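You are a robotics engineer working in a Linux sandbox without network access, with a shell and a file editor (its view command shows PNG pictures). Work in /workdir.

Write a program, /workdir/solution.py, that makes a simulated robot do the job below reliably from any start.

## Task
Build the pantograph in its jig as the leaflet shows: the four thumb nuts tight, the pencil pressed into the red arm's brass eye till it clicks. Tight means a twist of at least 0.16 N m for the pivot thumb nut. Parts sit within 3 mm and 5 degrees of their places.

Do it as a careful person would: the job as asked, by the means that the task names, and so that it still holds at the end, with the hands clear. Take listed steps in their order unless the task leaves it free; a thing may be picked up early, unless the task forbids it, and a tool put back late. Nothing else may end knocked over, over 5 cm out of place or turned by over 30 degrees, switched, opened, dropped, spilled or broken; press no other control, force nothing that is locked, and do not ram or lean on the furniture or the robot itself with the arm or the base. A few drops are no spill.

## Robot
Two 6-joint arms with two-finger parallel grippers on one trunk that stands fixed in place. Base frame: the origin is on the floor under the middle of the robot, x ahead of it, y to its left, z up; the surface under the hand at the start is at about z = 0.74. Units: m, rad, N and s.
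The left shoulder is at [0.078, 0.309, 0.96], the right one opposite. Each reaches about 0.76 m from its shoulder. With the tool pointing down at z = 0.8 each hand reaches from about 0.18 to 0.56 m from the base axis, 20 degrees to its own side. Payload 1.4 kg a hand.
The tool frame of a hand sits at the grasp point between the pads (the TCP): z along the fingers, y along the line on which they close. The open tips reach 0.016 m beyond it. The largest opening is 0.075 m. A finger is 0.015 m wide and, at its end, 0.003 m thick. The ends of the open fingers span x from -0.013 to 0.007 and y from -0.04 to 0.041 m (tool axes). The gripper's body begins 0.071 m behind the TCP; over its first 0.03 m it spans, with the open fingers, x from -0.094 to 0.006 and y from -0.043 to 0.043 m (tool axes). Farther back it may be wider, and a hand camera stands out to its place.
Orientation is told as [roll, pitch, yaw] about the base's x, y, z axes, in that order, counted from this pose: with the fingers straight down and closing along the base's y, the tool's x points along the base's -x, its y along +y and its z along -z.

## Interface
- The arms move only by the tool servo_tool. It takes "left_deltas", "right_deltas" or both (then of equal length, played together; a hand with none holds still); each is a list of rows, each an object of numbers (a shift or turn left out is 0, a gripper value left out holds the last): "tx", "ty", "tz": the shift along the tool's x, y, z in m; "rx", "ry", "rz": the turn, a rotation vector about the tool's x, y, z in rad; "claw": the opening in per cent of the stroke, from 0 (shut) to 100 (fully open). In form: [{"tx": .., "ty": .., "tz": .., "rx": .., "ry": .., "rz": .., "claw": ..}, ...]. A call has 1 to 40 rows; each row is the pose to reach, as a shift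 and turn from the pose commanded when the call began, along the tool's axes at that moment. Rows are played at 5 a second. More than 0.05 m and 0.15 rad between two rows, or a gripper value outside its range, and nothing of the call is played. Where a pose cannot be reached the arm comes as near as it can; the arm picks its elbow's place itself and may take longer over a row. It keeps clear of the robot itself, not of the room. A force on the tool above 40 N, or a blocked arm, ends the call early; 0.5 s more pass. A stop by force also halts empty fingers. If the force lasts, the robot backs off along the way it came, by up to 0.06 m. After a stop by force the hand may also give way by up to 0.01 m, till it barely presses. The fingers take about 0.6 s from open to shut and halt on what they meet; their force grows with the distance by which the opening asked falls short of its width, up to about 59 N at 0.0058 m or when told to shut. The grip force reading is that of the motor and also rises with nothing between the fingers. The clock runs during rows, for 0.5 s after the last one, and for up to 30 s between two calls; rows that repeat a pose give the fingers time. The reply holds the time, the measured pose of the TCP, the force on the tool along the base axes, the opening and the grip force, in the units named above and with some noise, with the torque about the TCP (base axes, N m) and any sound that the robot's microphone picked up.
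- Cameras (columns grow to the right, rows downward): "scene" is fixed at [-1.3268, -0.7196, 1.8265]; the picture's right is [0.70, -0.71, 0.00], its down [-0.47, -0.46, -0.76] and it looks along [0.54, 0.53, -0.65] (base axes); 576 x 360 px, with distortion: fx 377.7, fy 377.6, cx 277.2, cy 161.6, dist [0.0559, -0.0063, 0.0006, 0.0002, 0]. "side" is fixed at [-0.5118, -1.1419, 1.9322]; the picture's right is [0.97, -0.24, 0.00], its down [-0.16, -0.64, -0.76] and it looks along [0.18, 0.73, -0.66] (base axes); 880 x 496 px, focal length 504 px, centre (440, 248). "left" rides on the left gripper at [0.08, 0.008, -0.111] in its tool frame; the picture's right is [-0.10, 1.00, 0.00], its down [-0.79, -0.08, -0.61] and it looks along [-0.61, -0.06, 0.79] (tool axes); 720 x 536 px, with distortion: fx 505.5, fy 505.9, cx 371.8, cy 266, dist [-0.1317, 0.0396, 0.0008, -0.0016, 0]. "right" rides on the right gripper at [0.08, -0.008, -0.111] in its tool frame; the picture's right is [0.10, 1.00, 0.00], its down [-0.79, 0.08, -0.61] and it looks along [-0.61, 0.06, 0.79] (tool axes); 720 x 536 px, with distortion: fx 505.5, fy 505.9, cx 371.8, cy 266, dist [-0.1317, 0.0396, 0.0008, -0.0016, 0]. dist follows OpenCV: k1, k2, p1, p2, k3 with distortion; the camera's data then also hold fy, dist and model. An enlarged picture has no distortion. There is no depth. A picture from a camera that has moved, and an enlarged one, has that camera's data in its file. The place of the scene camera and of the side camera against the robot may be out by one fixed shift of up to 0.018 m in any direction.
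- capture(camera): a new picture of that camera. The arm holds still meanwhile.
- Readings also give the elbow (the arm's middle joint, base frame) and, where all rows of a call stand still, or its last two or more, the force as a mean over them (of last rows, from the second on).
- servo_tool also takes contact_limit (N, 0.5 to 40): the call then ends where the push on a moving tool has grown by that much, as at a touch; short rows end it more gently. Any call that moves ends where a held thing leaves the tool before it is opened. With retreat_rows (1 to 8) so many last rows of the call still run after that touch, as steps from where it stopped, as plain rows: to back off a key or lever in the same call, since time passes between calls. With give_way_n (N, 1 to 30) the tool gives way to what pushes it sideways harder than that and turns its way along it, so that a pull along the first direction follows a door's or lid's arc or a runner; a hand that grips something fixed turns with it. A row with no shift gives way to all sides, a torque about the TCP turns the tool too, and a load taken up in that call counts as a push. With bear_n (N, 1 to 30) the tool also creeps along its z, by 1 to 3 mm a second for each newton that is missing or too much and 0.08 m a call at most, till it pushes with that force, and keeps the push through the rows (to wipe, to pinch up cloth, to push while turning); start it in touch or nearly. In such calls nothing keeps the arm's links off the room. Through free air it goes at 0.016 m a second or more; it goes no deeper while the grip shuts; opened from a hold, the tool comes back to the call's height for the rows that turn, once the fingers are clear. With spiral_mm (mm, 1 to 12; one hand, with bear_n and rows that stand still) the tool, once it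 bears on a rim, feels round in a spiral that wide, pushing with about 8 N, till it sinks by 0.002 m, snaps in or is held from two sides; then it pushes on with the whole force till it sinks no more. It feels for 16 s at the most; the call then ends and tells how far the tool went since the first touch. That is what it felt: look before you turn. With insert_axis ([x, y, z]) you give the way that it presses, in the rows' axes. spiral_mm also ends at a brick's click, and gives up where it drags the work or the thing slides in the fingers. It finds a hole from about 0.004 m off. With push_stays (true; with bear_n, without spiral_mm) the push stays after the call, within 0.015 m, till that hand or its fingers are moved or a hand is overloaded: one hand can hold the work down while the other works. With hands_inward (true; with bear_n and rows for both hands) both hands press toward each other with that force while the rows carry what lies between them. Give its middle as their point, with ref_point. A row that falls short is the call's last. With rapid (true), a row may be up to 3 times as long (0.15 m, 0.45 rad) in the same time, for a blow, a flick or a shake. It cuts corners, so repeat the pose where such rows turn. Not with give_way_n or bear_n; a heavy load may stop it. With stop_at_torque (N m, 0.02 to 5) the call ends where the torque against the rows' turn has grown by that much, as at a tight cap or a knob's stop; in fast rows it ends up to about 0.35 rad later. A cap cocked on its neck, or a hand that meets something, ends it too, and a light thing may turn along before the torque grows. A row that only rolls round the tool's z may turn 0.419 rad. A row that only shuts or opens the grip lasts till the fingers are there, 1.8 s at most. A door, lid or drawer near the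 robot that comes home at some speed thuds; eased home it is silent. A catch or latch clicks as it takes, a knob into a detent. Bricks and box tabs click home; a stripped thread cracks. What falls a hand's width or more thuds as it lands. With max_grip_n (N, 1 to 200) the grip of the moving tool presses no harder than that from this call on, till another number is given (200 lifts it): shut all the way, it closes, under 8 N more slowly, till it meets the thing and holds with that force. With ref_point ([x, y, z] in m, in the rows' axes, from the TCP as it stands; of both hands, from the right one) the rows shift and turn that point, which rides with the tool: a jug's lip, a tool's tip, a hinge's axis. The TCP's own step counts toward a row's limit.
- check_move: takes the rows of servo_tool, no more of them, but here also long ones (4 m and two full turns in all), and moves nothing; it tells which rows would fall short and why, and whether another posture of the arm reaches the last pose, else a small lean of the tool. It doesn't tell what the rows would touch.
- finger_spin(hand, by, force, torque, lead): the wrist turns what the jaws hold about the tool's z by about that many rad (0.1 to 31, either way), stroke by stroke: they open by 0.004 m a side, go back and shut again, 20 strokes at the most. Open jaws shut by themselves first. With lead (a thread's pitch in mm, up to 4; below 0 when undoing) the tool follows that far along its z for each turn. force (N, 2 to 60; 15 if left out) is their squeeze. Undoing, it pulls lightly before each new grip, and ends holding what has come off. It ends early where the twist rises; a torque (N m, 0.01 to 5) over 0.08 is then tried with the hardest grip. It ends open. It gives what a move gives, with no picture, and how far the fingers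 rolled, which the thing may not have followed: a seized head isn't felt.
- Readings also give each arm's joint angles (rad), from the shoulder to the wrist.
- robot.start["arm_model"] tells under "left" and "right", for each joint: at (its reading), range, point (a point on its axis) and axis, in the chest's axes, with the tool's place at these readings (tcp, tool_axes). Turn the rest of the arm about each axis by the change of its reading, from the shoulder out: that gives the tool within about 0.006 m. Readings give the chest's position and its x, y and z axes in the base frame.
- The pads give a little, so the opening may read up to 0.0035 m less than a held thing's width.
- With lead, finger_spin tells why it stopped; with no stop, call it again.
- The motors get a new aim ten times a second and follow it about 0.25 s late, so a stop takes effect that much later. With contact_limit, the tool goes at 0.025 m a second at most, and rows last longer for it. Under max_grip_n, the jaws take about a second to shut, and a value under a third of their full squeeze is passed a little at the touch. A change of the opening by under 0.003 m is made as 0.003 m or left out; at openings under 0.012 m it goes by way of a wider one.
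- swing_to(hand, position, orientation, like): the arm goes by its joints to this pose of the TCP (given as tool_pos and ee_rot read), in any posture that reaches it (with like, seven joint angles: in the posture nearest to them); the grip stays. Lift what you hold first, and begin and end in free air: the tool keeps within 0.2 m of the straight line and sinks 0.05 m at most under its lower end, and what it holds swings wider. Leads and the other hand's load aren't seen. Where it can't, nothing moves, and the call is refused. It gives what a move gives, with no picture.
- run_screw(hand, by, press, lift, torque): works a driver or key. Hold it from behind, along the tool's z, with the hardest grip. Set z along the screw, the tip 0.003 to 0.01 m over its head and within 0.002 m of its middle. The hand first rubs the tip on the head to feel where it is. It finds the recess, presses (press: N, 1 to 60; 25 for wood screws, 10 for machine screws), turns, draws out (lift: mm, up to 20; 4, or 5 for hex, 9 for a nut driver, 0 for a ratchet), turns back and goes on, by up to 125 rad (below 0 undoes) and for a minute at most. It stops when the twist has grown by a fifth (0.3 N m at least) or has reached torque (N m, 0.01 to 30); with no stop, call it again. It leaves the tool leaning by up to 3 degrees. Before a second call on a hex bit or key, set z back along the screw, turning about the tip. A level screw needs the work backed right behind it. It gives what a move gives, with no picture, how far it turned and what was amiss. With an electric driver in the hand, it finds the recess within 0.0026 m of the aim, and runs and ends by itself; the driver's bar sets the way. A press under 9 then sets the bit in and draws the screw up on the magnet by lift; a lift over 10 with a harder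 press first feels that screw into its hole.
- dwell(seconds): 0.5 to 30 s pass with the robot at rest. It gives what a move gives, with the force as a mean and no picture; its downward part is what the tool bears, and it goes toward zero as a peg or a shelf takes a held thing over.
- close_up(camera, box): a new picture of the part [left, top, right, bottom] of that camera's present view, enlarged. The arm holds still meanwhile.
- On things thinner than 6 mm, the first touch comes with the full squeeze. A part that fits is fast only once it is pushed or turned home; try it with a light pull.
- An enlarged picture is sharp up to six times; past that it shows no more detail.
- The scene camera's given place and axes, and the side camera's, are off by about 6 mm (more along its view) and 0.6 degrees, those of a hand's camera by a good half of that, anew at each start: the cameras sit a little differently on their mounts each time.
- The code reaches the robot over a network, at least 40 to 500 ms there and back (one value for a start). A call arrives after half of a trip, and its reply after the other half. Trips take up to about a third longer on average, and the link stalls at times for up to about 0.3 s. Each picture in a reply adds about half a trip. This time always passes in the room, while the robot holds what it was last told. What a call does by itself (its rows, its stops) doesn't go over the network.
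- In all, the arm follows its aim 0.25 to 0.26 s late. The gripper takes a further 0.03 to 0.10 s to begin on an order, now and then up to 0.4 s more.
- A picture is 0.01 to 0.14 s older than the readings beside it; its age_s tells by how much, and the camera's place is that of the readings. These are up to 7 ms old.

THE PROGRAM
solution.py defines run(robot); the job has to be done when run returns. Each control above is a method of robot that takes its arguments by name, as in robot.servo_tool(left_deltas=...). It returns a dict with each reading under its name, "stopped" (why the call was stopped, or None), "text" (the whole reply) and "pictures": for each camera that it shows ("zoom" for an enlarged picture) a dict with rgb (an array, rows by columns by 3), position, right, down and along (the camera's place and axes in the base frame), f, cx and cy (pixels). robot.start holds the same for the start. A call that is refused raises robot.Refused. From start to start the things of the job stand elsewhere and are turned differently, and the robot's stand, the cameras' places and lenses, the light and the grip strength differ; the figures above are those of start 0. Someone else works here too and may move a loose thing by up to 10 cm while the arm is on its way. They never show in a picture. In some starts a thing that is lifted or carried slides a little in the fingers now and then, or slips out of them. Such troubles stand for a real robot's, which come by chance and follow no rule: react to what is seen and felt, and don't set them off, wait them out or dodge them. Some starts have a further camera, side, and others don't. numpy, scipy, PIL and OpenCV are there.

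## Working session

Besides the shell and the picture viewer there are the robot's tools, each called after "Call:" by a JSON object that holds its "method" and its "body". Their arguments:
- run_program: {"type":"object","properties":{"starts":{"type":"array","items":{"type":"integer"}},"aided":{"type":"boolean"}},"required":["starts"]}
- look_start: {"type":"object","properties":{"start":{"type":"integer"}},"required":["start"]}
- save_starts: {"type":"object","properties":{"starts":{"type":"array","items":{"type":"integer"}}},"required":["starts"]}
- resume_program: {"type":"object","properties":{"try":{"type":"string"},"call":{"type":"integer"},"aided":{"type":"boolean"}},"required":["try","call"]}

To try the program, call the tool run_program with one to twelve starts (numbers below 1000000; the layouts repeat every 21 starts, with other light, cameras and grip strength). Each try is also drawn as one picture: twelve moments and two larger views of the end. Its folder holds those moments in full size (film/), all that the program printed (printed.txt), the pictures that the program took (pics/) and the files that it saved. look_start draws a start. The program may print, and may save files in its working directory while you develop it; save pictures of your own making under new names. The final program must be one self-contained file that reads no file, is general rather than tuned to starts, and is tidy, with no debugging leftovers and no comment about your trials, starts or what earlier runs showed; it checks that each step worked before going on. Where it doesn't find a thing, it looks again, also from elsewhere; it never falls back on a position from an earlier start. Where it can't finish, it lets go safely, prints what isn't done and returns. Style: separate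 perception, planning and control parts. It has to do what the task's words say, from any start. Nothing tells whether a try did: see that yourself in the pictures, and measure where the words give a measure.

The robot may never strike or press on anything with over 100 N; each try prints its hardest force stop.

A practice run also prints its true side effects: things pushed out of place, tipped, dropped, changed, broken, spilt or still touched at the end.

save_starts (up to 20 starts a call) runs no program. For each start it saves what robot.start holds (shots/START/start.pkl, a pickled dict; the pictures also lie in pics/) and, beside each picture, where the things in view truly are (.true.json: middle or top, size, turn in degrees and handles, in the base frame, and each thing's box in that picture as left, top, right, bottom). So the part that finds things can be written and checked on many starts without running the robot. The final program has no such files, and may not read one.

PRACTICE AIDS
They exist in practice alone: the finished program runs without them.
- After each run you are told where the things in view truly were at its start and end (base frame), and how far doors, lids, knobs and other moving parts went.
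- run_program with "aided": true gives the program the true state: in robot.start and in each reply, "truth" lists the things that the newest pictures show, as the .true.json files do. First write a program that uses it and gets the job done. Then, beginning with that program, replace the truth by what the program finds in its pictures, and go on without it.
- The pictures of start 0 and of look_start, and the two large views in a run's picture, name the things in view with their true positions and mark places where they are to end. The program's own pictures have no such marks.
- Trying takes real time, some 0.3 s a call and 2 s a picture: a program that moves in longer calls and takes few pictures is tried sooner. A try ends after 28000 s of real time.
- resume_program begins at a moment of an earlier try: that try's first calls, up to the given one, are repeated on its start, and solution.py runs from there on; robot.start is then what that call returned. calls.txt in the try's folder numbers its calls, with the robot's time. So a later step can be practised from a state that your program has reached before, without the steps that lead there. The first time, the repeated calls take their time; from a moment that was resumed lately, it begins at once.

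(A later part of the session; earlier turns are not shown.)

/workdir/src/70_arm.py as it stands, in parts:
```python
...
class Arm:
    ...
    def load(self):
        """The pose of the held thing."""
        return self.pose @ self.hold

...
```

```bash
cd /workdir; cat src/80_worker.py src/90_job.py
```

```text
# ----------------------------------------------------------------------------
# Control: looking around, going about, and taking things
# ----------------------------------------------------------------------------

STOCK = {"pivot post": 3, "tracer post": 1, "anchor block": 1, "anchor arm": 1, "link arm": 2, "pencil arm": 1,
         "thumb nut": 4, "pencil in stand": 1, "post holder": 1}
LOOKOUTS = {"right": ((-0.07, -0.32), (0.08, -0.38), (0.27, -0.34), (0.29, -0.1), (-0.03, -0.1)),
            "left": ((0.29, 0.03), (0.1, 0.34), (-0.03, 0.05))}
SMALL_KINDS = tuple(kind for kind in STOCK if kind not in BARS)
GENTLE_GRIP = 8
GRASP_WITHIN = np.array([0.0015, 0.0015, 0.0015, 0.03, 0.03, 0.03])


def kinds_like(kind):
    """The kinds that are looked for together with one."""
    return BARS if kind in BARS else SMALL_KINDS + ("pencil",) * (kind == "pencil")


def zoom_box(picture, point, scale):
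    """The part of a whole picture that shows a point's surroundings at a given number of pixels per metre."""
    size = np.array([picture.width, picture.height])
    half = size / 2 * np.clip(picture.scale(point) / scale, 0.2, 1)
    centre = np.clip(picture.project(point), half, size - half)
    return np.r_[centre - half, centre + half]


def within_reach(arm, tool, planned, pad):
    """A tool pose as it is or, at the edge of the reach, turned about its pads toward the pose that was planned."""
    for share in (0, 0.5, 1):
        target = turned(tool, rotvec(planned[:3, :3] @ tool[:3, :3].T) * share, apply(tool, pad))
        if norm(arm.reachable(target) - target) < 0.0035:
            return target
    raise Trouble("the part is out of reach")


class Worker:
    def __init__(self, robot):
        self.arms = [Arm(robot, "right"), Arm(robot, "left")]
        self.scene, self.origins = Scene(), {}
        self.random, self.misses = np.random.default_rng(0), 0

    def look(self, arm):
        picture = self.scene.view(arm, arm.picture())
        self.scene.locate_hand(arm, picture)
        return picture

    def look_closely(self, arm, picture, point, scale):
        if scale < 1.3 * picture.scale(point):
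            return picture
        return self.scene.view(arm, arm.picture(zoom_box(picture, point, scale)))

    def clear_way(self, arm):
        for other in self.arms:
            if other is not arm and not other.parked:
                self.park(other)

    def travel(self, arm, goal, opening=None):
        """Takes a hand to the goal's joint angles, with the other one out of the way."""
        self.clear_way(arm)
        self.fly(arm, goal, opening)

    def fly(self, arm, goal, opening=None):
        if arm.parked or not arm.in_step:
            arm.synchronise()
        arm.parked = False
        route = [goal] if self.scene.jig is None or arm.calibration.last_fix is None else transit(
            arm, Terrain(self.scene, arm.held), goal, max(arm.opening, opening or 0))
        arm.run(route, opening)

    def park(self, arm):
        self.fly(arm, arm.home)
        arm.parked = True

    def go_and_look(self, arm, point, distance=0.33, yaws=None, opening=STROKE, steepness=(0, 1)):
        terrain = Terrain(self.scene, arm.held) if arm.calibration.last_fix else None
        goal = view_pose(arm, terrain, point, distance, yaws, steepness)
        if goal is None:
            return None
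        self.travel(arm, goal, None if arm.held else opening)
        return self.look(arm)

    def calibrate(self, arm):
        """Finds the jig with an arm's camera, and the fingers in front of it."""
        side = -arm.chain.side
        spots = [(x, y, TABLE) for x in (0.45, 0.36, 0.56) for y in (0.1, 0.33, -0.08, 0.22)]
        if self.scene.jig is not None:
            spots = 4 * [apply(self.scene.jig, (0.08, 0.05 * side, 0))]
        for spot in spots:
            self.go_and_look(arm, spot + self.random.uniform(-1, 1, 3) * (0.03, 0.03, 0), 0.38)
            if arm.calibration.last_fix:
                break
        else:
            raise Trouble(f"the {arm.name} camera does not find the jig")
        for turn in (0.5, -0.4, 0):
            pictures = []
            for opening, swing in ((STROKE, turn), (0, -turn)):
                spot = apply(self.scene.jig, (0.05, 0.09 * side, 0))
                self.go_and_look(arm, spot, 0.27, [heading(spot - arm.chain.shoulder) + swing], opening)
                pictures.append((arm.last_picture, arm.opening))
            if locate_fingers(arm, pictures):
                return
        raise Trouble(f"the {arm.name} camera does not find the fingers")

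    def survey(self, arms, kinds, enough):
        """Looks over the table, then from other sides and with the fingers otherwise, till enough is found."""
        first = not self.scene.things
        for variation, opening in ((not first, STROKE), (1, 0), (1, STROKE)):
            for arm, (x, y) in ((arm, spot) for arm in arms for spot in LOOKOUTS[arm.name]):
                if variation and enough():
                    return
                dx, dy, turn = self.random.uniform(-1, 1, 3) * (0.05, 0.05, 0.8) * variation
                point = apply(self.scene.jig, (x + dx, y + dy, -JIG_THICKNESS))
                yaws = heading(point - arm.chain.shoulder) + turn + np.linspace(-0.3, 0.3, 3)
                picture = self.go_and_look(arm, point, yaws=yaws, opening=opening) or self.go_and_look(arm, point)
                if picture is not None:
                    self.scene.search(arm, picture, kinds)

    def prepare(self):
        for arm in self.arms:
            raised = shifted(arm.pose, Z * (1.04 - arm.pose[2, 3]))
            arm.run([np.clip(arm.motors(raised), *JOINT_RANGE.T), arm.home])
            arm.parked = True
        for arm in self.arms[::-1]:
            self.calibrate(arm)
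        self.survey(self.arms, STOCK, lambda: all(len(self.scene.loose(kind)) >= count for kind, count in STOCK.items()))

    def inspect(self, arm, thing, tool=None):
        """Searches a thing's neighbourhood from close by, from the side on which it is to be taken. Tells what it saw."""
        yaw = heading(thing.middle - arm.chain.shoulder) if tool is None else heading(tool[:3, 1]) - np.pi / 2
        yaws = yaw + (0, 0.6, -0.6)[self.misses % 3] + np.linspace(-0.3, 0.3, 5)
        distance = 0.3 if thing.kind in BARS else 0.21
        picture = (self.go_and_look(arm, thing.middle, distance, yaws, steepness=(0.68, 1))
                   or self.go_and_look(arm, thing.middle, distance, steepness=(0.68, 1)))
        score, thing.score, seen = thing.score, 0, []
        if picture is not None:
            picture = self.look_closely(arm, picture, thing.middle, 500 / distance)
            seen = self.scene.search(arm, picture, kinds_like(thing.kind))
        self.misses = 0 if thing in seen else self.misses + 1
        if self.misses:
            thing.score = score
            self.scene.doubt(thing)
        return seen

    def seek(self, kinds, point, enough):
        """Searches round a point from several sides, till enough is found."""
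        arm = self.nearest_arm(point)
        for turn, distance in ((0, 0.33), (0.6, 0.28), (-0.6, 0.28)):
            if not enough():
                yaws = heading(point - arm.chain.shoulder) + turn + np.linspace(-0.2, 0.2, 3)
                picture = self.go_and_look(arm, point, distance, yaws)
                if picture is not None:
                    self.scene.search(arm, picture, kinds)

    def views_of(self, arm, thing, place, turns):
        """Close pictures of a place from the given sides; a side of None is where the hand stands."""
        middle = apply(place, thing.shape.middle)
        for turn in turns:
            if turn is None:
                picture = self.look(arm)
            else:
                yaws = heading(middle - arm.chain.shoulder) + turn + np.linspace(-0.2, 0.2, 3)
                picture = self.go_and_look(arm, middle, 0.3 if thing.kind in BARS else 0.2, yaws, steepness=(0.5, 0.75))
            if picture is not None:
                yield picture if thing.kind in BARS else self.look_closely(arm, picture, middle, 4300)

    def nearest_arm(self, point):
        return min(self.arms, key=lambda arm: norm(point - arm.chain.shoulder) + 0.05 * arm.parked)

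    def examine(self, arm, thing):
        """Measures a loose thing between the open fingers."""
        picture = self.look(arm)
        if thing.kind not in BARS:
            picture = self.look_closely(arm, picture, thing.middle, 4300)
        fit = self.scene.measure(picture, self.scene.materials(arm, picture), thing)
        if fit and fit.support < 0.5:
            self.scene.doubt(thing)
            raise Trouble(f"the {thing.kind} is not where it was")
        if fit:
            thing.pose = fit.pose

    def take_hold(self, thing, move):
        """Shuts the fingers on a thing. Tells the pose at which the tool was aimed."""
        arm, grasp = move.arm, move.grasp
        opening, pad = grasp.width + FINGER_ROOM, apply(inv(grasp.tool), grasp.point)
        planned = thing.pose @ grasp.tool
        self.travel(arm, arm.motors(shifted(planned, Z * HOVER)), opening)
        arm.move(shifted(planned, Z * 0.022), 0.012)
        self.examine(arm, thing)
        ideal = thing.pose @ grasp.tool
        target = within_reach(arm, ideal, planned, pad)
        arm.settle(shifted(target, Z * 0.02), GRASP_WITHIN * (1.5, 1.5, 4, 1.5, 1.5, 1.5), pad)
        arm.run(arm.lowering(arm.poise(target, pad, GRASP_WITHIN, 0.006), pad))
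        if grasp.rough:
            arm.grip(0, GENTLE_GRIP)
        arm.grip(0)
        if arm.empty or not (grasp.rough or arm.spans(grasp.width)):
            width = arm.opening
            arm.grip(max(opening, width + FINGER_ROOM))
            raise Trouble(f"the fingers closed to {width:.4f} m on the {thing.kind}")
        slip = to_twist(inv(arm.pose @ pose(pad)) @ ideal @ pose(pad)) * (1, 0, 1, 0, 1, 0)
        arm.held, arm.grasp, arm.hold = thing, grasp, pose(pad) @ from_twist(slip) @ pose(-pad) @ inv(grasp.tool)
        if thing.kind not in self.origins or not self.scene.on_board(thing.middle):
            self.origins[thing.kind.removesuffix(" in stand")] = thing.pose
        return target

    def pick(self, thing, move):
        tool = self.take_hold(thing, move)
        if thing.kind == "pencil in stand":
            self.scene.things.append(Thing("pencil stand", thing.pose))
            thing.kind = "pencil"
            move.arm.rise(0.06, 0.005, tool)
        else:
            move.arm.rise(HOVER, start=tool)

    def drag(self, thing, plan):
        """Draws a thing nearer with a fingertip on its top. An upright one is only brushed, as it will topple."""
        arm, tip, planned = plan.press.arm, plan.press.tip, thing.middle
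        self.travel(arm, arm.motors(shifted(plan.tools[0], Z * 0.025)), STROKE)
        self.examine(arm, thing)
        tools = [shifted(tool, thing.middle - planned - Z * 0.008) for tool in plan.tools]
        arm.run(arm.lowering(arm.poise(tools[0], tip, GRASP_WITHIN, 0.018), tip))
        force = 0.5 if thing.pose[2, 2] > 0.9 else 2.5
        route = [arm.q] + [arm.motors(between(*pair, share)) for pair in zip(tools, tools[1:]) for share in (0.5, 1)]
        arm.run(route, point=tip, forces=[-Z * force] * len(route))
        thing.pose = shifted(thing.pose, apply(tools[-1], tip) - apply(tools[0], tip))
        arm.rise(HOVER)

    def lean_on(self, plan, force=8):
        """Sets the shut fingertips on the work, and leaves them pressing on it."""
        arm = plan.arm
        self.fly(arm, arm.motors(shifted(plan.tool, Z * HOVER)), 0)
        self.look(arm)
        route = arm.lowering(arm.poise(plan.tool, plan.tip, GRASP_WITHIN, 0.01), plan.tip)
        arm.run(route + route[-1:] * 4, forces=np.outer([0] * len(route) + [0.3, 0.7, 1, 1], -Z * force), point=plan.tip)

    def press(self, point):
        """Presses a point of the work down. Tells which arm did it."""
        plan = plan_press(self.scene, self.arms, point)
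        if plan is None:
            raise Trouble("no hand can press the work down")
        self.clear_way(plan.arm)
        self.lean_on(plan)
        plan.arm.rise(HOVER)
        return plan.arm

    def check_hold(self, arm):
        """Measures the hand against the jig, and the held thing against the hand."""
        if arm.empty:
            raise Trouble(f"the {arm.held.kind} slipped out of the fingers")
        picture = self.look(arm)
        if arm.grasp.rough:
            return
        data = arm.last_picture
        if arm.held.kind not in BARS:
            data = arm.picture(zoom_box(picture, apply(arm.held.pose, arm.held.shape.middle), 6000))
        fit = locate_held(arm, data)
        if fit.support > 0.55:
            arm.hold = fit.pose

    def carry(self, arm, goal):
        """Brings the held thing over a goal, and measures how it is held."""
        self.travel(arm, arm.motors(shifted(goal, Z * 0.04) @ inv(arm.hold)))
        self.check_hold(arm)

    def let_go(self, arm):
        arm.held.pose, arm.held = arm.load, None
        arm.grip(arm.grasp.width + FINGER_ROOM)
        arm.rise(HOVER)

    def lay_down(self, arm, goal):
        arm.work([(shifted(goal, Z * 0.008), 0 * Z, 4), (shifted(goal, -Z * 0.002), 0 * Z, 4)], arm.held.shape.middle)
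# ----------------------------------------------------------------------------
# The job: the leaflet's steps, each one checked, and what is done when one goes wrong
# ----------------------------------------------------------------------------

MOST_FAILURES = 10
SEATED_WITHIN = 0.002


def kinds_for(step):
    return ("pencil in stand", "pencil") if step.kind == "pencil" else (step.kind,)


class Job(Fitter):
    def __init__(self, robot):
        super().__init__(robot)
        self.ready, self.done, self.failures = False, set(), Counter()
        self.last_place = WORK_POINT

    def first_move(self, thing, step):
        """The first move that brings a part to its place, or a rough pinch where it is hard to grasp, or None."""
        move = plan_move(self.scene, self.arms, thing, self.scene.jig @ step.place)
        if thing.kind not in BARS and (move is None or move.strain > AWKWARD):
            pinch = plan_pinch(self.scene, self.arms, thing)
            if pinch and (move is None or pinch.strain < move.strain):
                return pinch
        return move

    def choose(self, step):
        """The loose part that is best taken for a step: after a failure, one that lies at the step's place."""
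        goal = self.scene.jig @ step.place

        def found():
            return self.scene.loose(*kinds_for(step))

        def cost(thing):
            move = plan_move(self.scene, self.arms, thing, goal)
            return (move.cost if move else 2 * AWKWARD) - 12 * min(thing.score, 0.7)

        if not found():
            self.scene.astray.update([step.kind] if self.failures[step.name] else [])
            for point in (self.last_place, goal[:3, 3]):
                self.seek(kinds_like(step.kind), point, found)
            self.survey(self.arms, kinds_like(step.kind), found)
        if not found():
            raise Trouble(f"no {step.kind} is found")
        fallen = [thing for thing in found() if self.failures[step.name] and norm((thing.middle - goal[:3, 3])[:2]) < 0.035]
        left = STOCK.get(step.kind, 1) - sum(thing.kind == step.kind for thing in self.scene.things if thing.seat)
        likely = fallen or found()[:max(left, 1)]
        return min(likely, key=cost) if len(likely) > 1 else likely[0]

    def find(self, step):
        """Chooses a part, and makes sure by a close look that it is still there. Tells it and its first move."""
        checked = []
        for _ in range(10):
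            thing = self.choose(step)
            move, self.last_place = self.first_move(thing, step), thing.middle
            if thing in checked:
                return thing, move
            arm, tool = (move.arm, thing.pose @ move.grasp.tool) if move else (self.nearest_arm(thing.middle), None)
            checked += self.inspect(arm, thing, tool)
            checked += [thing] * (thing.misses > 1)
        raise Trouble(f"no {step.kind} is found")

    def occupant(self, step):
        """The peg that an earlier attempt has left in or on a step's socket, or None."""
        if step.kind not in PEGS or not self.failures[step.name]:
            return None
        peg = Thing(step.kind, self.scene.jig @ step.place)
        arm = self.nearest_arm(peg.middle)
        pictures = list(self.views_of(arm, peg, peg.pose, (0, 0.6, -0.6)))
        return self.scene.occupant(arm, pictures, peg) if pictures else None

    def fetch(self, step):
        """Brings a part over its place, by way of the jig where it has to be taken anew."""
        occupant = self.occupant(step)
        for _ in range(6):
            thing, move = (occupant, self.first_move(occupant, step)) if occupant else self.find(step)
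            occupant = None
            drag = plan_drag(self.scene, self.arms, thing) if move is None or move.strain > AWKWARD + 3 else None
            if drag:
                self.drag(thing, drag)
                continue
            if move is None:
                self.scene.doubt(thing)
                break
            self.pick(thing, move)
            if move.goal is None:
                self.set_down(move.arm)
                continue
            self.carry(move.arm, move.goal)
            if move.final:
                return move
            self.lay_down(move.arm, move.goal)
            self.let_go(move.arm)
        raise Trouble(f"the {step.kind} cannot be brought to its place")

    def height_in_place(self, arm, thing, step):
        """How far a thing stands above its place, or None if it is not seen there from any of three sides.

        A peg that leans toward the camera looks much like an upright one, so a poor sight of it needs a second one.
        """
        place = nearest_alike(thing.kind, self.scene.jig @ step.place, thing.pose)
        heights = []
        for picture in self.views_of(arm, thing, place, (None, 0.55, -0.55)):
            fit = self.scene.measure_seated(picture, thing, place)
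            off = apply(fit.pose - place, thing.shape.middle)
            if fit.support > 0.6 and fit.count > 20 and norm(off[:2]) < 0.003 and off[2] > -0.003:
                if thing.kind not in PEGS or fit.support > 0.8 or any(abs(off[2] - height) < 0.003 for height in heights):
                    thing.pose = shifted(place, Z * off[2])
                    return off[2]
                heights.append(off[2])
        return None

    def confirm(self, arm, thing, step):
        """Makes sure by sight that a thing sits in its place. One that hangs part way down is pressed home."""
        height = self.height_in_place(arm, thing, step)
        if height is not None and SEATED_WITHIN < height < (np.inf if step.studs else 0.0065):
            holes = [apply(inv(thing.pose) @ self.scene.jig, SEAT[stud])[0] for stud in step.studs]
            for x in [hole - np.copysign(0.03, hole) for hole in holes] or [0]:
                arm = self.press(apply(thing.pose, (x, 0, thing.shape.corners[:, 2].max())))
            height = self.height_in_place(arm, thing, step)
        if height is None or height > SEATED_WITHIN + 0.001:
            self.find_anew(thing)
            raise Trouble(f"the {thing.kind} does not sit in its place")
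        thing.pose, thing.seat = shifted(thing.pose, -Z * height), step.name

    def perform(self, step):
        {"pencil": self.fit_pencil, "thumb nut": self.fit_nut, "joint": self.bed_down}.get(step.kind, self.fit_part)(step)
        self.done.add(step.name)

    def place(self, step):
        """Puts a part in its place, unless it is there already. Tells the part, and a hand that is near it."""
        thing = self.scene.seated(step.name)
        if thing:
            return thing, self.nearest_arm(thing.middle)
        move = self.fetch(step)
        thing = move.arm.held
        if step.kind in PEGS:
            self.plug(move.arm, move.goal)
        elif step.kind in BARS:
            self.thread(move.arm, move.goal, step.studs)
        else:
            self.cap(move.arm, move.goal)
        thing.seat = step.name
        self.let_go(move.arm)
        return thing, move.arm

    def clear_socket(self, step):
        """Takes away an arm that has come to lie over a peg's place."""
        for bar in self.scene.loose(*BARS):
            over = abs(apply(inv(bar.pose) @ self.scene.jig, SEAT[step.name])[:2]) < bar.shape.pieces[0].half[:2] + 0.016
            move = over.all() and plan_move(self.scene, self.arms, bar, bar.pose)
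            if move:
                self.pick(bar, move)
                self.set_down(move.arm)

    def fit_part(self, step):
        if step.kind in PEGS:
            self.clear_socket(step)
        thing, arm = self.place(step)
        self.confirm(arm, thing, step)

    def fit_nut(self, step):
        """A nut is lifted again only if it is seen perched on the stud's tip, as it may have caught the thread."""
        nut, arm = self.place(step)
        height = self.height_in_place(arm, nut, step)
        if height is None:
            self.find_anew(nut)
            raise Trouble("the nut is not seen on its stud")
        if height > THREAD_LENGTH + 0.0035:
            nut.seat = None
            raise Trouble("the nut is not on its stud")
        arm = self.tighten(nut, self.scene.jig @ step.place)
        if not self.is_down(arm, nut, step) and not self.is_down(self.press_nut(nut), nut, step):
            raise Trouble("the nut is not down on the arms")

    def is_down(self, arm, nut, step):
        height = self.height_in_place(arm, nut, step)
        return height is not None and height < SEATED_WITHIN + 0.0005

    def press_nut(self, nut):
        return self.press(apply(nut.pose, Z * NUT_HEIGHT))

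    def fit_pencil(self, step):
        """A pencil that already stands in the eye is not lifted again, as the whole frame might come with it."""
        pencil = self.scene.seated(step.name)
        if pencil:
            move = plan_move(self.scene, self.arms, pencil, pencil.pose)
            if move is None:
                raise Trouble("no hand can press the pencil")
            self.take_hold(pencil, move)
        else:
            move = self.fetch(step)
            pencil = move.arm.held
            self.enter_eye(move.arm, move.goal)
        pencil.seat = step.name
        with self.frame_held_down(move.arm):
            clicked = self.press_home(move.arm, move.goal)
        if not clicked:
            self.confirm(move.arm, pencil, step)
            raise Trouble("the pencil does not click in")

    @contextlib.contextmanager
    def frame_held_down(self, busy):
        """A push on the eye levers the frame up, so the left hand leans on the left joint while the right one is busy."""
        right, left = self.arms
        plan = plan_press(self.scene, [left], apply(self.scene.seated("left nut").pose, Z * NUT_HEIGHT))
        helping = busy is right and plan is not None
        if helping:
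            self.lean_on(plan, 10)
        yield
        if helping:
            left.rise(HOVER)

    def bed_down(self, step):
        """Presses a joint into its socket, out of which the pencil's push may have levered it."""
        nut_step = next(other for other in NUT_STEPS if other.studs == step.studs)
        nut = self.scene.seated(nut_step.name)
        if not self.is_down(self.press_nut(nut), nut, nut_step):
            raise Trouble("the joint does not go down in its socket")

    def regroup(self, step):
        """After a setback: gets the hands empty and clear, and finds what has fallen."""
        if step.kind in BARS:
            self.scene.astray.add(step.kind)
            self.reopen_posts(step)
        for arm in self.arms:
            if not arm.parked:
                arm.troubles.append(arm.pose)
            if arm.held and arm.held.seat is None and arm.empty:
                self.recover_fallen(arm, step)
            else:
                self.release(arm)

    def reopen_posts(self, step):
        """An arm that did not go on may have disturbed its posts, so those that are still bare are checked again."""
        covered = {stud for group in LEAFLET for other in group if other.name in self.done for stud in other.studs}
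        self.done -= set(step.studs) - covered

    def find_anew(self, thing):
        """Forgets where a thing was, and searches for it round there."""
        self.scene.things = [other for other in self.scene.things if other is not thing]
        self.scene.astray.add(thing.kind)
        count = len(self.scene.loose(thing.kind))
        self.seek(kinds_like(thing.kind), thing.middle * (1, 1, 0) + Z * TABLE, lambda: len(self.scene.loose(thing.kind)) > count)

    def release(self, arm):
        if arm.held is None:
            if arm.pose[2, 3] < CRUISE:
                arm.rise(HOVER, opening=arm.opening + FINGER_ROOM, fingers_first=True)
        elif arm.held.seat or arm.empty:
            self.let_go(arm)
        else:
            self.set_down(arm)

    def recover_fallen(self, arm, step):
        """Finds what has slipped out of a hand. Over its place, it may have fallen into it."""
        thing = arm.held
        thing.pose, arm.held = arm.load, None
        arm.rise(0.03, opening=STROKE)
        near = thing.kind == step.kind and norm(apply(self.scene.jig @ step.place - thing.pose, thing.shape.middle)) < 0.06
        if near and self.height_in_place(arm, thing, step) is not None:
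            thing.seat = step.name
        else:
            self.find_anew(thing)

    def set_down(self, arm):
        arm.rise(0.03, 0.008)
        goal = plan_set_down(self.scene, arm)
        if goal is None:
            goal = self.origins[arm.held.kind]
        self.carry(arm, goal)
        self.lay_down(arm, goal)
        self.let_go(arm)

    def next_step(self):
        """The step of the leaflet's first unfinished picture that has failed least."""
        for group in LEAFLET:
            steps = [step for step in group if step.name not in self.done]
            if steps:
                return min(steps, key=lambda step: self.failures[step.name] // 2)
        return None

    def build(self):
        """Works through the leaflet. Whatever goes wrong in a step, the hands are cleared and it is tried again."""
        upset = None
        while (step := self.next_step()) and self.failures[step.name] < MOST_FAILURES:
            try:
                if upset:
                    self.regroup(upset)
                    upset = None
                elif not self.ready:
                    self.prepare()
                    self.ready = True
                else:
                    self.perform(step)
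            except Exception as setback:
                print(f"{step.name}: {setback}")
                self.failures[step.name] += 1
                upset = step

    def withdraw(self):
        for arm in self.arms:
            for action in (self.release, self.park):
                try:
                    action(arm)
                except Exception as setback:
                    print(f"withdrawing the {arm.name} arm: {setback}")


def run(robot):
    job = Job(robot)
    job.build()
    job.withdraw()
    undone = [step.name for group in LEAFLET for step in group if step.name not in job.done]
    print("Not done: " + ", ".join(undone) if undone else "The pantograph is built.")
```

```bash
cd /workdir; ls shots | head -30; python - <<'E'
import json,glob
f=glob.glob('shots/2/pics/*scene*.true.json') or glob.glob('shots/2/**/*.true.json',recursive=True)
print(f)
t=json.load(open(f[0]))
t=t if isinstance(t,list) else t.get('things',t)
for o in t: print({k:v for k,v in o.items() if k!='box'})
E
grep -a -E "^\[1[0-9][0-9] " runs/051_start86/printed.txt | head -20; cat src/62_grasps.py src/60_terrain.py
```

```text
0
1
10
11
12
13
14
15
16
17
18
19
2
20
21
22
23
24
3
4
5
6
7
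8
9
['shots/2/pics/000_scene.true.json']
{'name': 'pivot post', 'centre': [0.759, -0.074, 0.767], 'size': [0.018, 0.018, 0.054], 'yaw': -139.0, 'tilt': 0, 'foot_top_z': [0.74, 0.793]}
{'name': 'tracer post', 'centre': [0.423, -0.196, 0.749], 'size': [0.018, 0.018, 0.054], 'yaw': 96.0, 'tilt': 90, 'foot_top_z': [0.74, 0.758]}
{'name': 'pivot post', 'centre': [0.65, -0.066, 0.767], 'size': [0.018, 0.018, 0.054], 'yaw': -115.0, 'tilt': 0, 'foot_top_z': [0.74, 0.793]}
{'name': 'pivot post', 'centre': [0.592, -0.122, 0.767], 'size': [0.018, 0.018, 0.054], 'yaw': 155.0, 'tilt': 0, 'foot_top_z': [0.74, 0.793]}
{'name': 'anchor block', 'centre': [0.4, -0.285, 0.763], 'size': [0.032, 0.032, 0.046], 'yaw': -13.0, 'tilt': 0, 'foot_top_z': [0.74, 0.786]}
{'name': 'anchor arm', 'centre': [0.466, 0.417, 0.759], 'size': [0.304, 0.018, 0.006], 'yaw': 156.0, 'tilt': 0, 'foot_top_z': [0.756, 0.762]}
{'name': 'link arm', 'centre': [0.482, 0.453, 0.759], 'size': [0.164, 0.018, 0.006], 'yaw': 156.0, 'tilt': 0, 'foot_top_z': [0.756, 0.762]}
{'name': 'pencil arm', 'centre': [0.498, 0.49, 0.759], 'size': [0.304, 0.018, 0.006], 'yaw': 156.0, 'tilt': 0, 'foot_top_z': [0.756, 0.762]}
{'name': 'link arm', 'centre': [0.514, 0.527, 0.759], 'size': [0.164, 0.018, 0.006], 'yaw': 156.0, 'tilt': 0, 'foot_top_z': [0.756, 0.762]}
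{'name': 'pivot thumb nut', 'centre': [0.335, 0.046, 0.747], 'size': [0.026, 0.026, 0.014], 'yaw': -175.0, 'tilt': 0, 'foot_top_z': [0.74, 0.754]}
{'name': 'pivot thumb nut', 'centre': [0.676, -0.265, 0.747], 'size': [0.026, 0.026, 0.014], 'yaw': -5.0, 'tilt': 0, 'foot_top_z': [0.74, 0.754]}
{'name': 'pivot thumb nut', 'centre': [0.351, -0.163, 0.747], 'size': [0.026, 0.026, 0.014], 'yaw': 162.0, 'tilt': 0, 'foot_top_z': [0.74, 0.754]}
{'name': 'pivot thumb nut', 'centre': [0.341, -0.044, 0.747], 'size': [0.026, 0.026, 0.014], 'yaw': -148.0, 'tilt': 0, 'foot_top_z': [0.74, 0.754]}
{'name': 'pantograph pencil', 'centre': [0.494, -0.315, 0.783], 'size': [0.016, 0.016, 0.081], 'yaw': -65.0, 'tilt': 0, 'foot_top_z': [0.743, 0.824]}
{'name': 'pencil stand', 'centre': [0.494, -0.315, 0.762], 'size': [0.044, 0.044, 0.044], 'yaw': -65.0, 'tilt': 0, 'foot_top_z': [0.74, 0.784]}
{'name': 'arm rest', 'centre': [0.49, 0.472, 0.748], 'size': [0.16, 0.14, 0.016], 'yaw': -114.0, 'tilt': 0, 'foot_top_z': [0.74, 0.756]}
[103 212s]  pick pivot post 0.58 right final 5.3 0.006  [644 -88 789] L58 y14 -> [518 209 793] L58 y39 
[106 218s]   nofix
[106 218s]   measure pivot post 0.39 68 [0.6 3.9 4.2] [647.8 -83.8 744.3] yaw 63 tilt 1.5
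[106 218s] REGROUP [('right', None, 0.0176)]
[107 221s] STEP left
[118 238s]   occupant None
[121 243s]  pick pivot post 0.58 left final 5.4 0.006  [635 -87 789] L57 y-32 -> [517 211 793] L58 y-6 
[124 251s]   measure pivot post 0.92 57 [ 1.4 -1.2 -0.7] [638.5 -90.3 739.2] yaw 58 tilt 1.2
[133 262s]   hold 0.91 61 [-1.7 -0.4 -0.1] [-0.4  1.6 -0.2] 0.0042
[136 264s]   hold 0.93 64 [-2.2 -0.6  0.9] [-0.6  1.3  0. ] 0.0042
[140 273s]   work [97.8 97.8 -9.7] tilt 0.3 [-3.1, 0.9, 6.8] 
[143 276s]   seated pivot post 0.99 60 [-0.   0.   0.3]
[143 276s] STEP right
[148 288s]  drag pivot post 0.66 right [ 740 -116  799] L74 y114 -> [ 668 -150  799] L74 y113 
[150 300s]   nofix
[151 300s]   measure pivot post 0.81 77 [ 9.   0.4 -5.2] [ 753.3 -110.   734.7] yaw 35 tilt 0.5
[153 304s] REGROUP [('right', None, 0.0)]
[154 306s] STEP right
[163 318s]   occupant None
[166 324s]  drag pivot post 0.74 right [ 737 -107  799] L76 y-83 -> [ 665 -141  799] L76 y-84 

# ----------------------------------------------------------------------------
# Planning: how each part may be held
# ----------------------------------------------------------------------------

Grasp = namedtuple("Grasp", "tool point width round cost rough", defaults=[False])
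TIP_OUTLINE = np.array([(7.3, 12.8), (-7, 15), (-31, -16), (7.5, -16)]) / 1000
WHEEL_DEPTH = 0.005
LYING = (-np.pi / 2, np.pi / 2)
LEANS = np.radians([-42, -32, -20, -10, 0, 10, 20, 28, 35, 41, 46, 50, 54, 58, 62, 65, 68, 71])


def pad_point(lean, depth):
    """The middle of a leaning pad, at a given height over its lowest corner."""
    height = TIP_OUTLINE @ (np.sin(lean), np.cos(lean))
    height = height.max() - height - depth
    ends = [a + (b - a) * p / (p - q) for a, b, p, q in zip(TIP_OUTLINE, np.roll(TIP_OUTLINE, 1, 0), height, np.roll(height, 1))
            if p * q < 0]
    tip = TIP_OUTLINE[:2].mean(0)
    x, z = np.mean([tip + (end - tip) * min(1, 0.02 / norm(end - tip)) for end in ends], 0)
    return np.array([x, 0, z])


def grasps_at(point, width, depth, is_round, yaws=(0,), cost=0.0, tips=(0,)):
    """Grasps at a point of a part, for all leans and for each angle by which the part may have tipped over."""
    point = np.array(point, float)
    found = []
    for tip, yaw, lean in itertools.product(tips, yaws, LEANS):
        R = tool_turn(yaw, lean + tip)
        found.append(Grasp(pose(point - R @ pad_point(lean, depth), R), point, width, is_round, cost))
    return found


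def pad_tool(point, lean, yaw, depth):
    """The tool's pose with the middle of its pads at a point, and their lowest corner a given depth under it."""
    R = tool_turn(yaw, lean)
    return pose(point - R @ pad_point(lean, depth), R)


def pinches(points, tips):
    """For places of the TCP, how the pads would close on points; all is in the tool's axes.

    Tells the middle and the width of what they catch, and how far off they may be and still find it about as wide.
    """
    planes = ConvexHull(TIP_OUTLINE).equations
    outside = (points[:, ::2] @ planes[:, :2].T + planes[:, 2] - (tips[:, ::2] @ planes[:, :2].T)[:, None]).max(2)
    widest, *cores = (np.array([np.where(outside < edge, side * points[:, 1], -9).max(1) for side in (1, -1)])
                      for edge in (0.002, -0.002, -0.003, -0.004, -0.005))
    narrower = (widest - cores).max(1)
    leeway = ((np.min(cores, 1) > -9) * np.select([narrower < 0.001, narrower < 0.003], [1, 0.1])).sum(0)
    return (widest[0] - widest[1]) / 2, widest.sum(0), leeway


def clear_of_block(grasps):
    """Grasps on a lying post's stud, slid along it till the fingers are well clear of the block, unless that is too far."""
    for grasp in grasps:
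        x, _, z = apply(grasp.tool, FINGER_SKINS[0]).T
        slide = max(SHOULDER + 0.006 - z[abs(x) < 0.012].min(), 0)
        if slide < 0.0055:
            yield grasp._replace(tool=shifted(grasp.tool, Z * slide))


@functools.cache
def grasps_of(kind):
    quarter = np.arange(6) * np.pi / 12
    if kind in POSTS:
        return [*grasps_at(Z * 0.045, 0.006, 0.009, True, quarter, 0.6), *grasps_at(Z * 0.026, 0.018, 0.005, False),
                *clear_of_block(grasps_at(Z * 0.046, 0.006, 0.006, True, cost=2, tips=LYING)),
                *grasps_at(Z * 0.025, 0.018, 0.005, False, cost=0.2, tips=LYING),
                *grasps_at(Z * 0.019, 0.018, 0.005, False, tips=LYING)]
    if kind == "anchor block":
        return [*grasps_at(Z * 0.04, 0.006, 0.007, True, quarter, 1), *grasps_at(Z * 0.026, 0.032, 0.005, False),
                *grasps_at(Z * 0.025, 0.032, 0.005, False, tips=LYING), *grasps_at(Z * 0.017, 0.032, 0.005, False, tips=LYING)]
    if kind == "thumb nut":
        return [*grasps_at(Z * WHEEL, NUT_WIDTH, WHEEL_DEPTH, True),
                *grasps_at(Z * WHEEL, NUT_WIDTH, WHEEL_DEPTH, True, cost=6, tips=LYING),
                *grasps_at(Z * (WHEEL - 0.001), NUT_WIDTH, 0.004, True, cost=6, tips=[np.pi])]
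    if kind in BARS:
        # The camera should look steeply down on one hole, a little behind the fingers.
        offsets = {-0.028: 0, -0.04: 0.4, 0.02: 4} if kind == "link arm" else {0.03: 0, 0.042: 0.2, -0.098: 2.5, -0.035: 4}
        return sum((grasps_at((way * x, 0, z), 0.018, depth, False, (np.arccos(way),), cost + shallow)
                    for way in (1, -1) for x, cost in offsets.items()
                    for z, depth, shallow in ((0.003, 0.006, 0), (0.004, 0.003, 1.5))), [])
    return [*grasps_at(Z * 0.072, 0.008, 0.008, True), *grasps_at(Z * 0.066, 0.008, 0.004, True, cost=0.5, tips=LYING),
            *grasps_at(Z * 0.047, 0.016, 0.005, True, tips=LYING)]


@functools.cache
def symmetries_of(kind):
    """The turns about its own axis that leave a part as it is."""
    count = 1 if kind in BARS else 4 if kind in PEGS else 24
    return np.array([pose(R=rz(2 * np.pi * k / count)) for k in range(count)])


def nearest_alike(kind, T, other):
    """Of the poses in which a part looks as at T, the nearest to another."""
    alike = T @ symmetries_of(kind)
    return alike[np.einsum("nab,ab->n", alike[:, :3, :3], other[:3, :3]).argmax()]

# ----------------------------------------------------------------------------
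# Planning: the room that the hand has over the table
# ----------------------------------------------------------------------------

MARGINS = (0.001, 0.003, 0.006, 0.012, 0.02)


FINGER_SKINS = [skin(solid, spacing) for solid, spacing in zip(FINGER_SOLIDS[1], (0.004, 0.009))]
BODY_SKIN = np.vstack([skin(PALM, 0.013), skin(WRIST, 0.025), skin(CAMERA_BODY, 0.009)])


def hand_points(opening):
    """Points on the fingertips, and on the rest of the hand."""
    tips, roots = (np.vstack([(points + Y * opening / 2) * (1, side, 1) for side in (-1, 1)]) for points in FINGER_SKINS)
    return tips, np.vstack([roots, BODY_SKIN])


class Terrain:
    """The height of all that stands on the table, also widened by each of the margins."""
    CELL = 0.002
    ORIGIN = np.array([-0.35, -0.75])
    SIZE = (500, 850)

    def __init__(self, scene, without=None):
        self.to_jig = inv(scene.jig)
        self.height = np.full(self.SIZE, TABLE, np.float32)
        self.height[:, int((WORK_AREA[1, 1] - self.ORIGIN[1]) / self.CELL):] = TABLE + CLUTTER_HEIGHT
        paper = cv2.resize(scene.paper().astype(np.uint8), self.SIZE[::-1], interpolation=cv2.INTER_NEAREST)
        self.height = np.maximum(self.height, TABLE + np.minimum(cv2.distanceTransform(paper, cv2.DIST_L2, 3) * 0.006, 0.3))
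        for solid in scene.fixtures() + [s for thing in scene.things if thing is not without for s in thing.solids]:
            outline = cv2.convexHull((self.cells(solid.corners)[:, ::-1] * 8).round().astype(np.int32))
            mask = cv2.fillConvexPoly(np.zeros(self.SIZE, np.uint8), outline, 1, shift=3) > 0
            self.height[mask] = np.maximum(self.height[mask], solid.corners[:, 2].max())
        self.widened = np.stack([cv2.dilate(self.height, cv2.getStructuringElement(
            cv2.MORPH_ELLIPSE, (2 * int(margin / self.CELL) + 1,) * 2)).ravel() for margin in MARGINS], 1)

    def cells(self, points):
        return (points @ self.to_jig[:2, :3].T + self.to_jig[:2, 3] - self.ORIGIN) / self.CELL

    def over(self, points):
        """How high points are over the terrain, for each margin."""
        cells = np.clip(self.cells(points) + 0.5, 0, np.subtract(self.SIZE, 1)).astype(int)
        return points[..., 2:] - self.widened[cells[..., 0] * self.SIZE[1] + cells[..., 1]]

    def rested(self, shape, T):
        """T, raised out of what it lies on."""
        points = apply(T, shape.skin)
        sunk = -self.over(points[points[:, 2] < points[:, 2].min() + 0.002])[:, 0]
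        return shifted(T, Z * sunk[sunk < 0.006].max(initial=0))

    def crowding(self, tools, opening):
        """The cost of the hand's nearness to things at many poses; infinite where it would touch."""
        tips, body = hand_points(opening)
        costs = []
        for batch in np.array_split(tools, len(tools) // 200 + 1):
            tip_room, body_room = (self.over(np.einsum("nab,pb->npa", batch[:, :3, :3], points) + batch[:, None, :3, 3]).min(1)
                                   for points in (tips, body))
            costs.append((tip_room[:, :4] < (0.0005, 0.001, 0.0015, 0.002)) @ (1e6, 1.5, 0.6, 0.2)
                         + (body_room[:, 1:] < (0.002, 0.005, 0.008, 0.012)) @ (1e6, 2.0, 0.6, 0.2))
        costs = np.concatenate(costs)
        return np.where(costs < 1e5, costs, np.inf)
```

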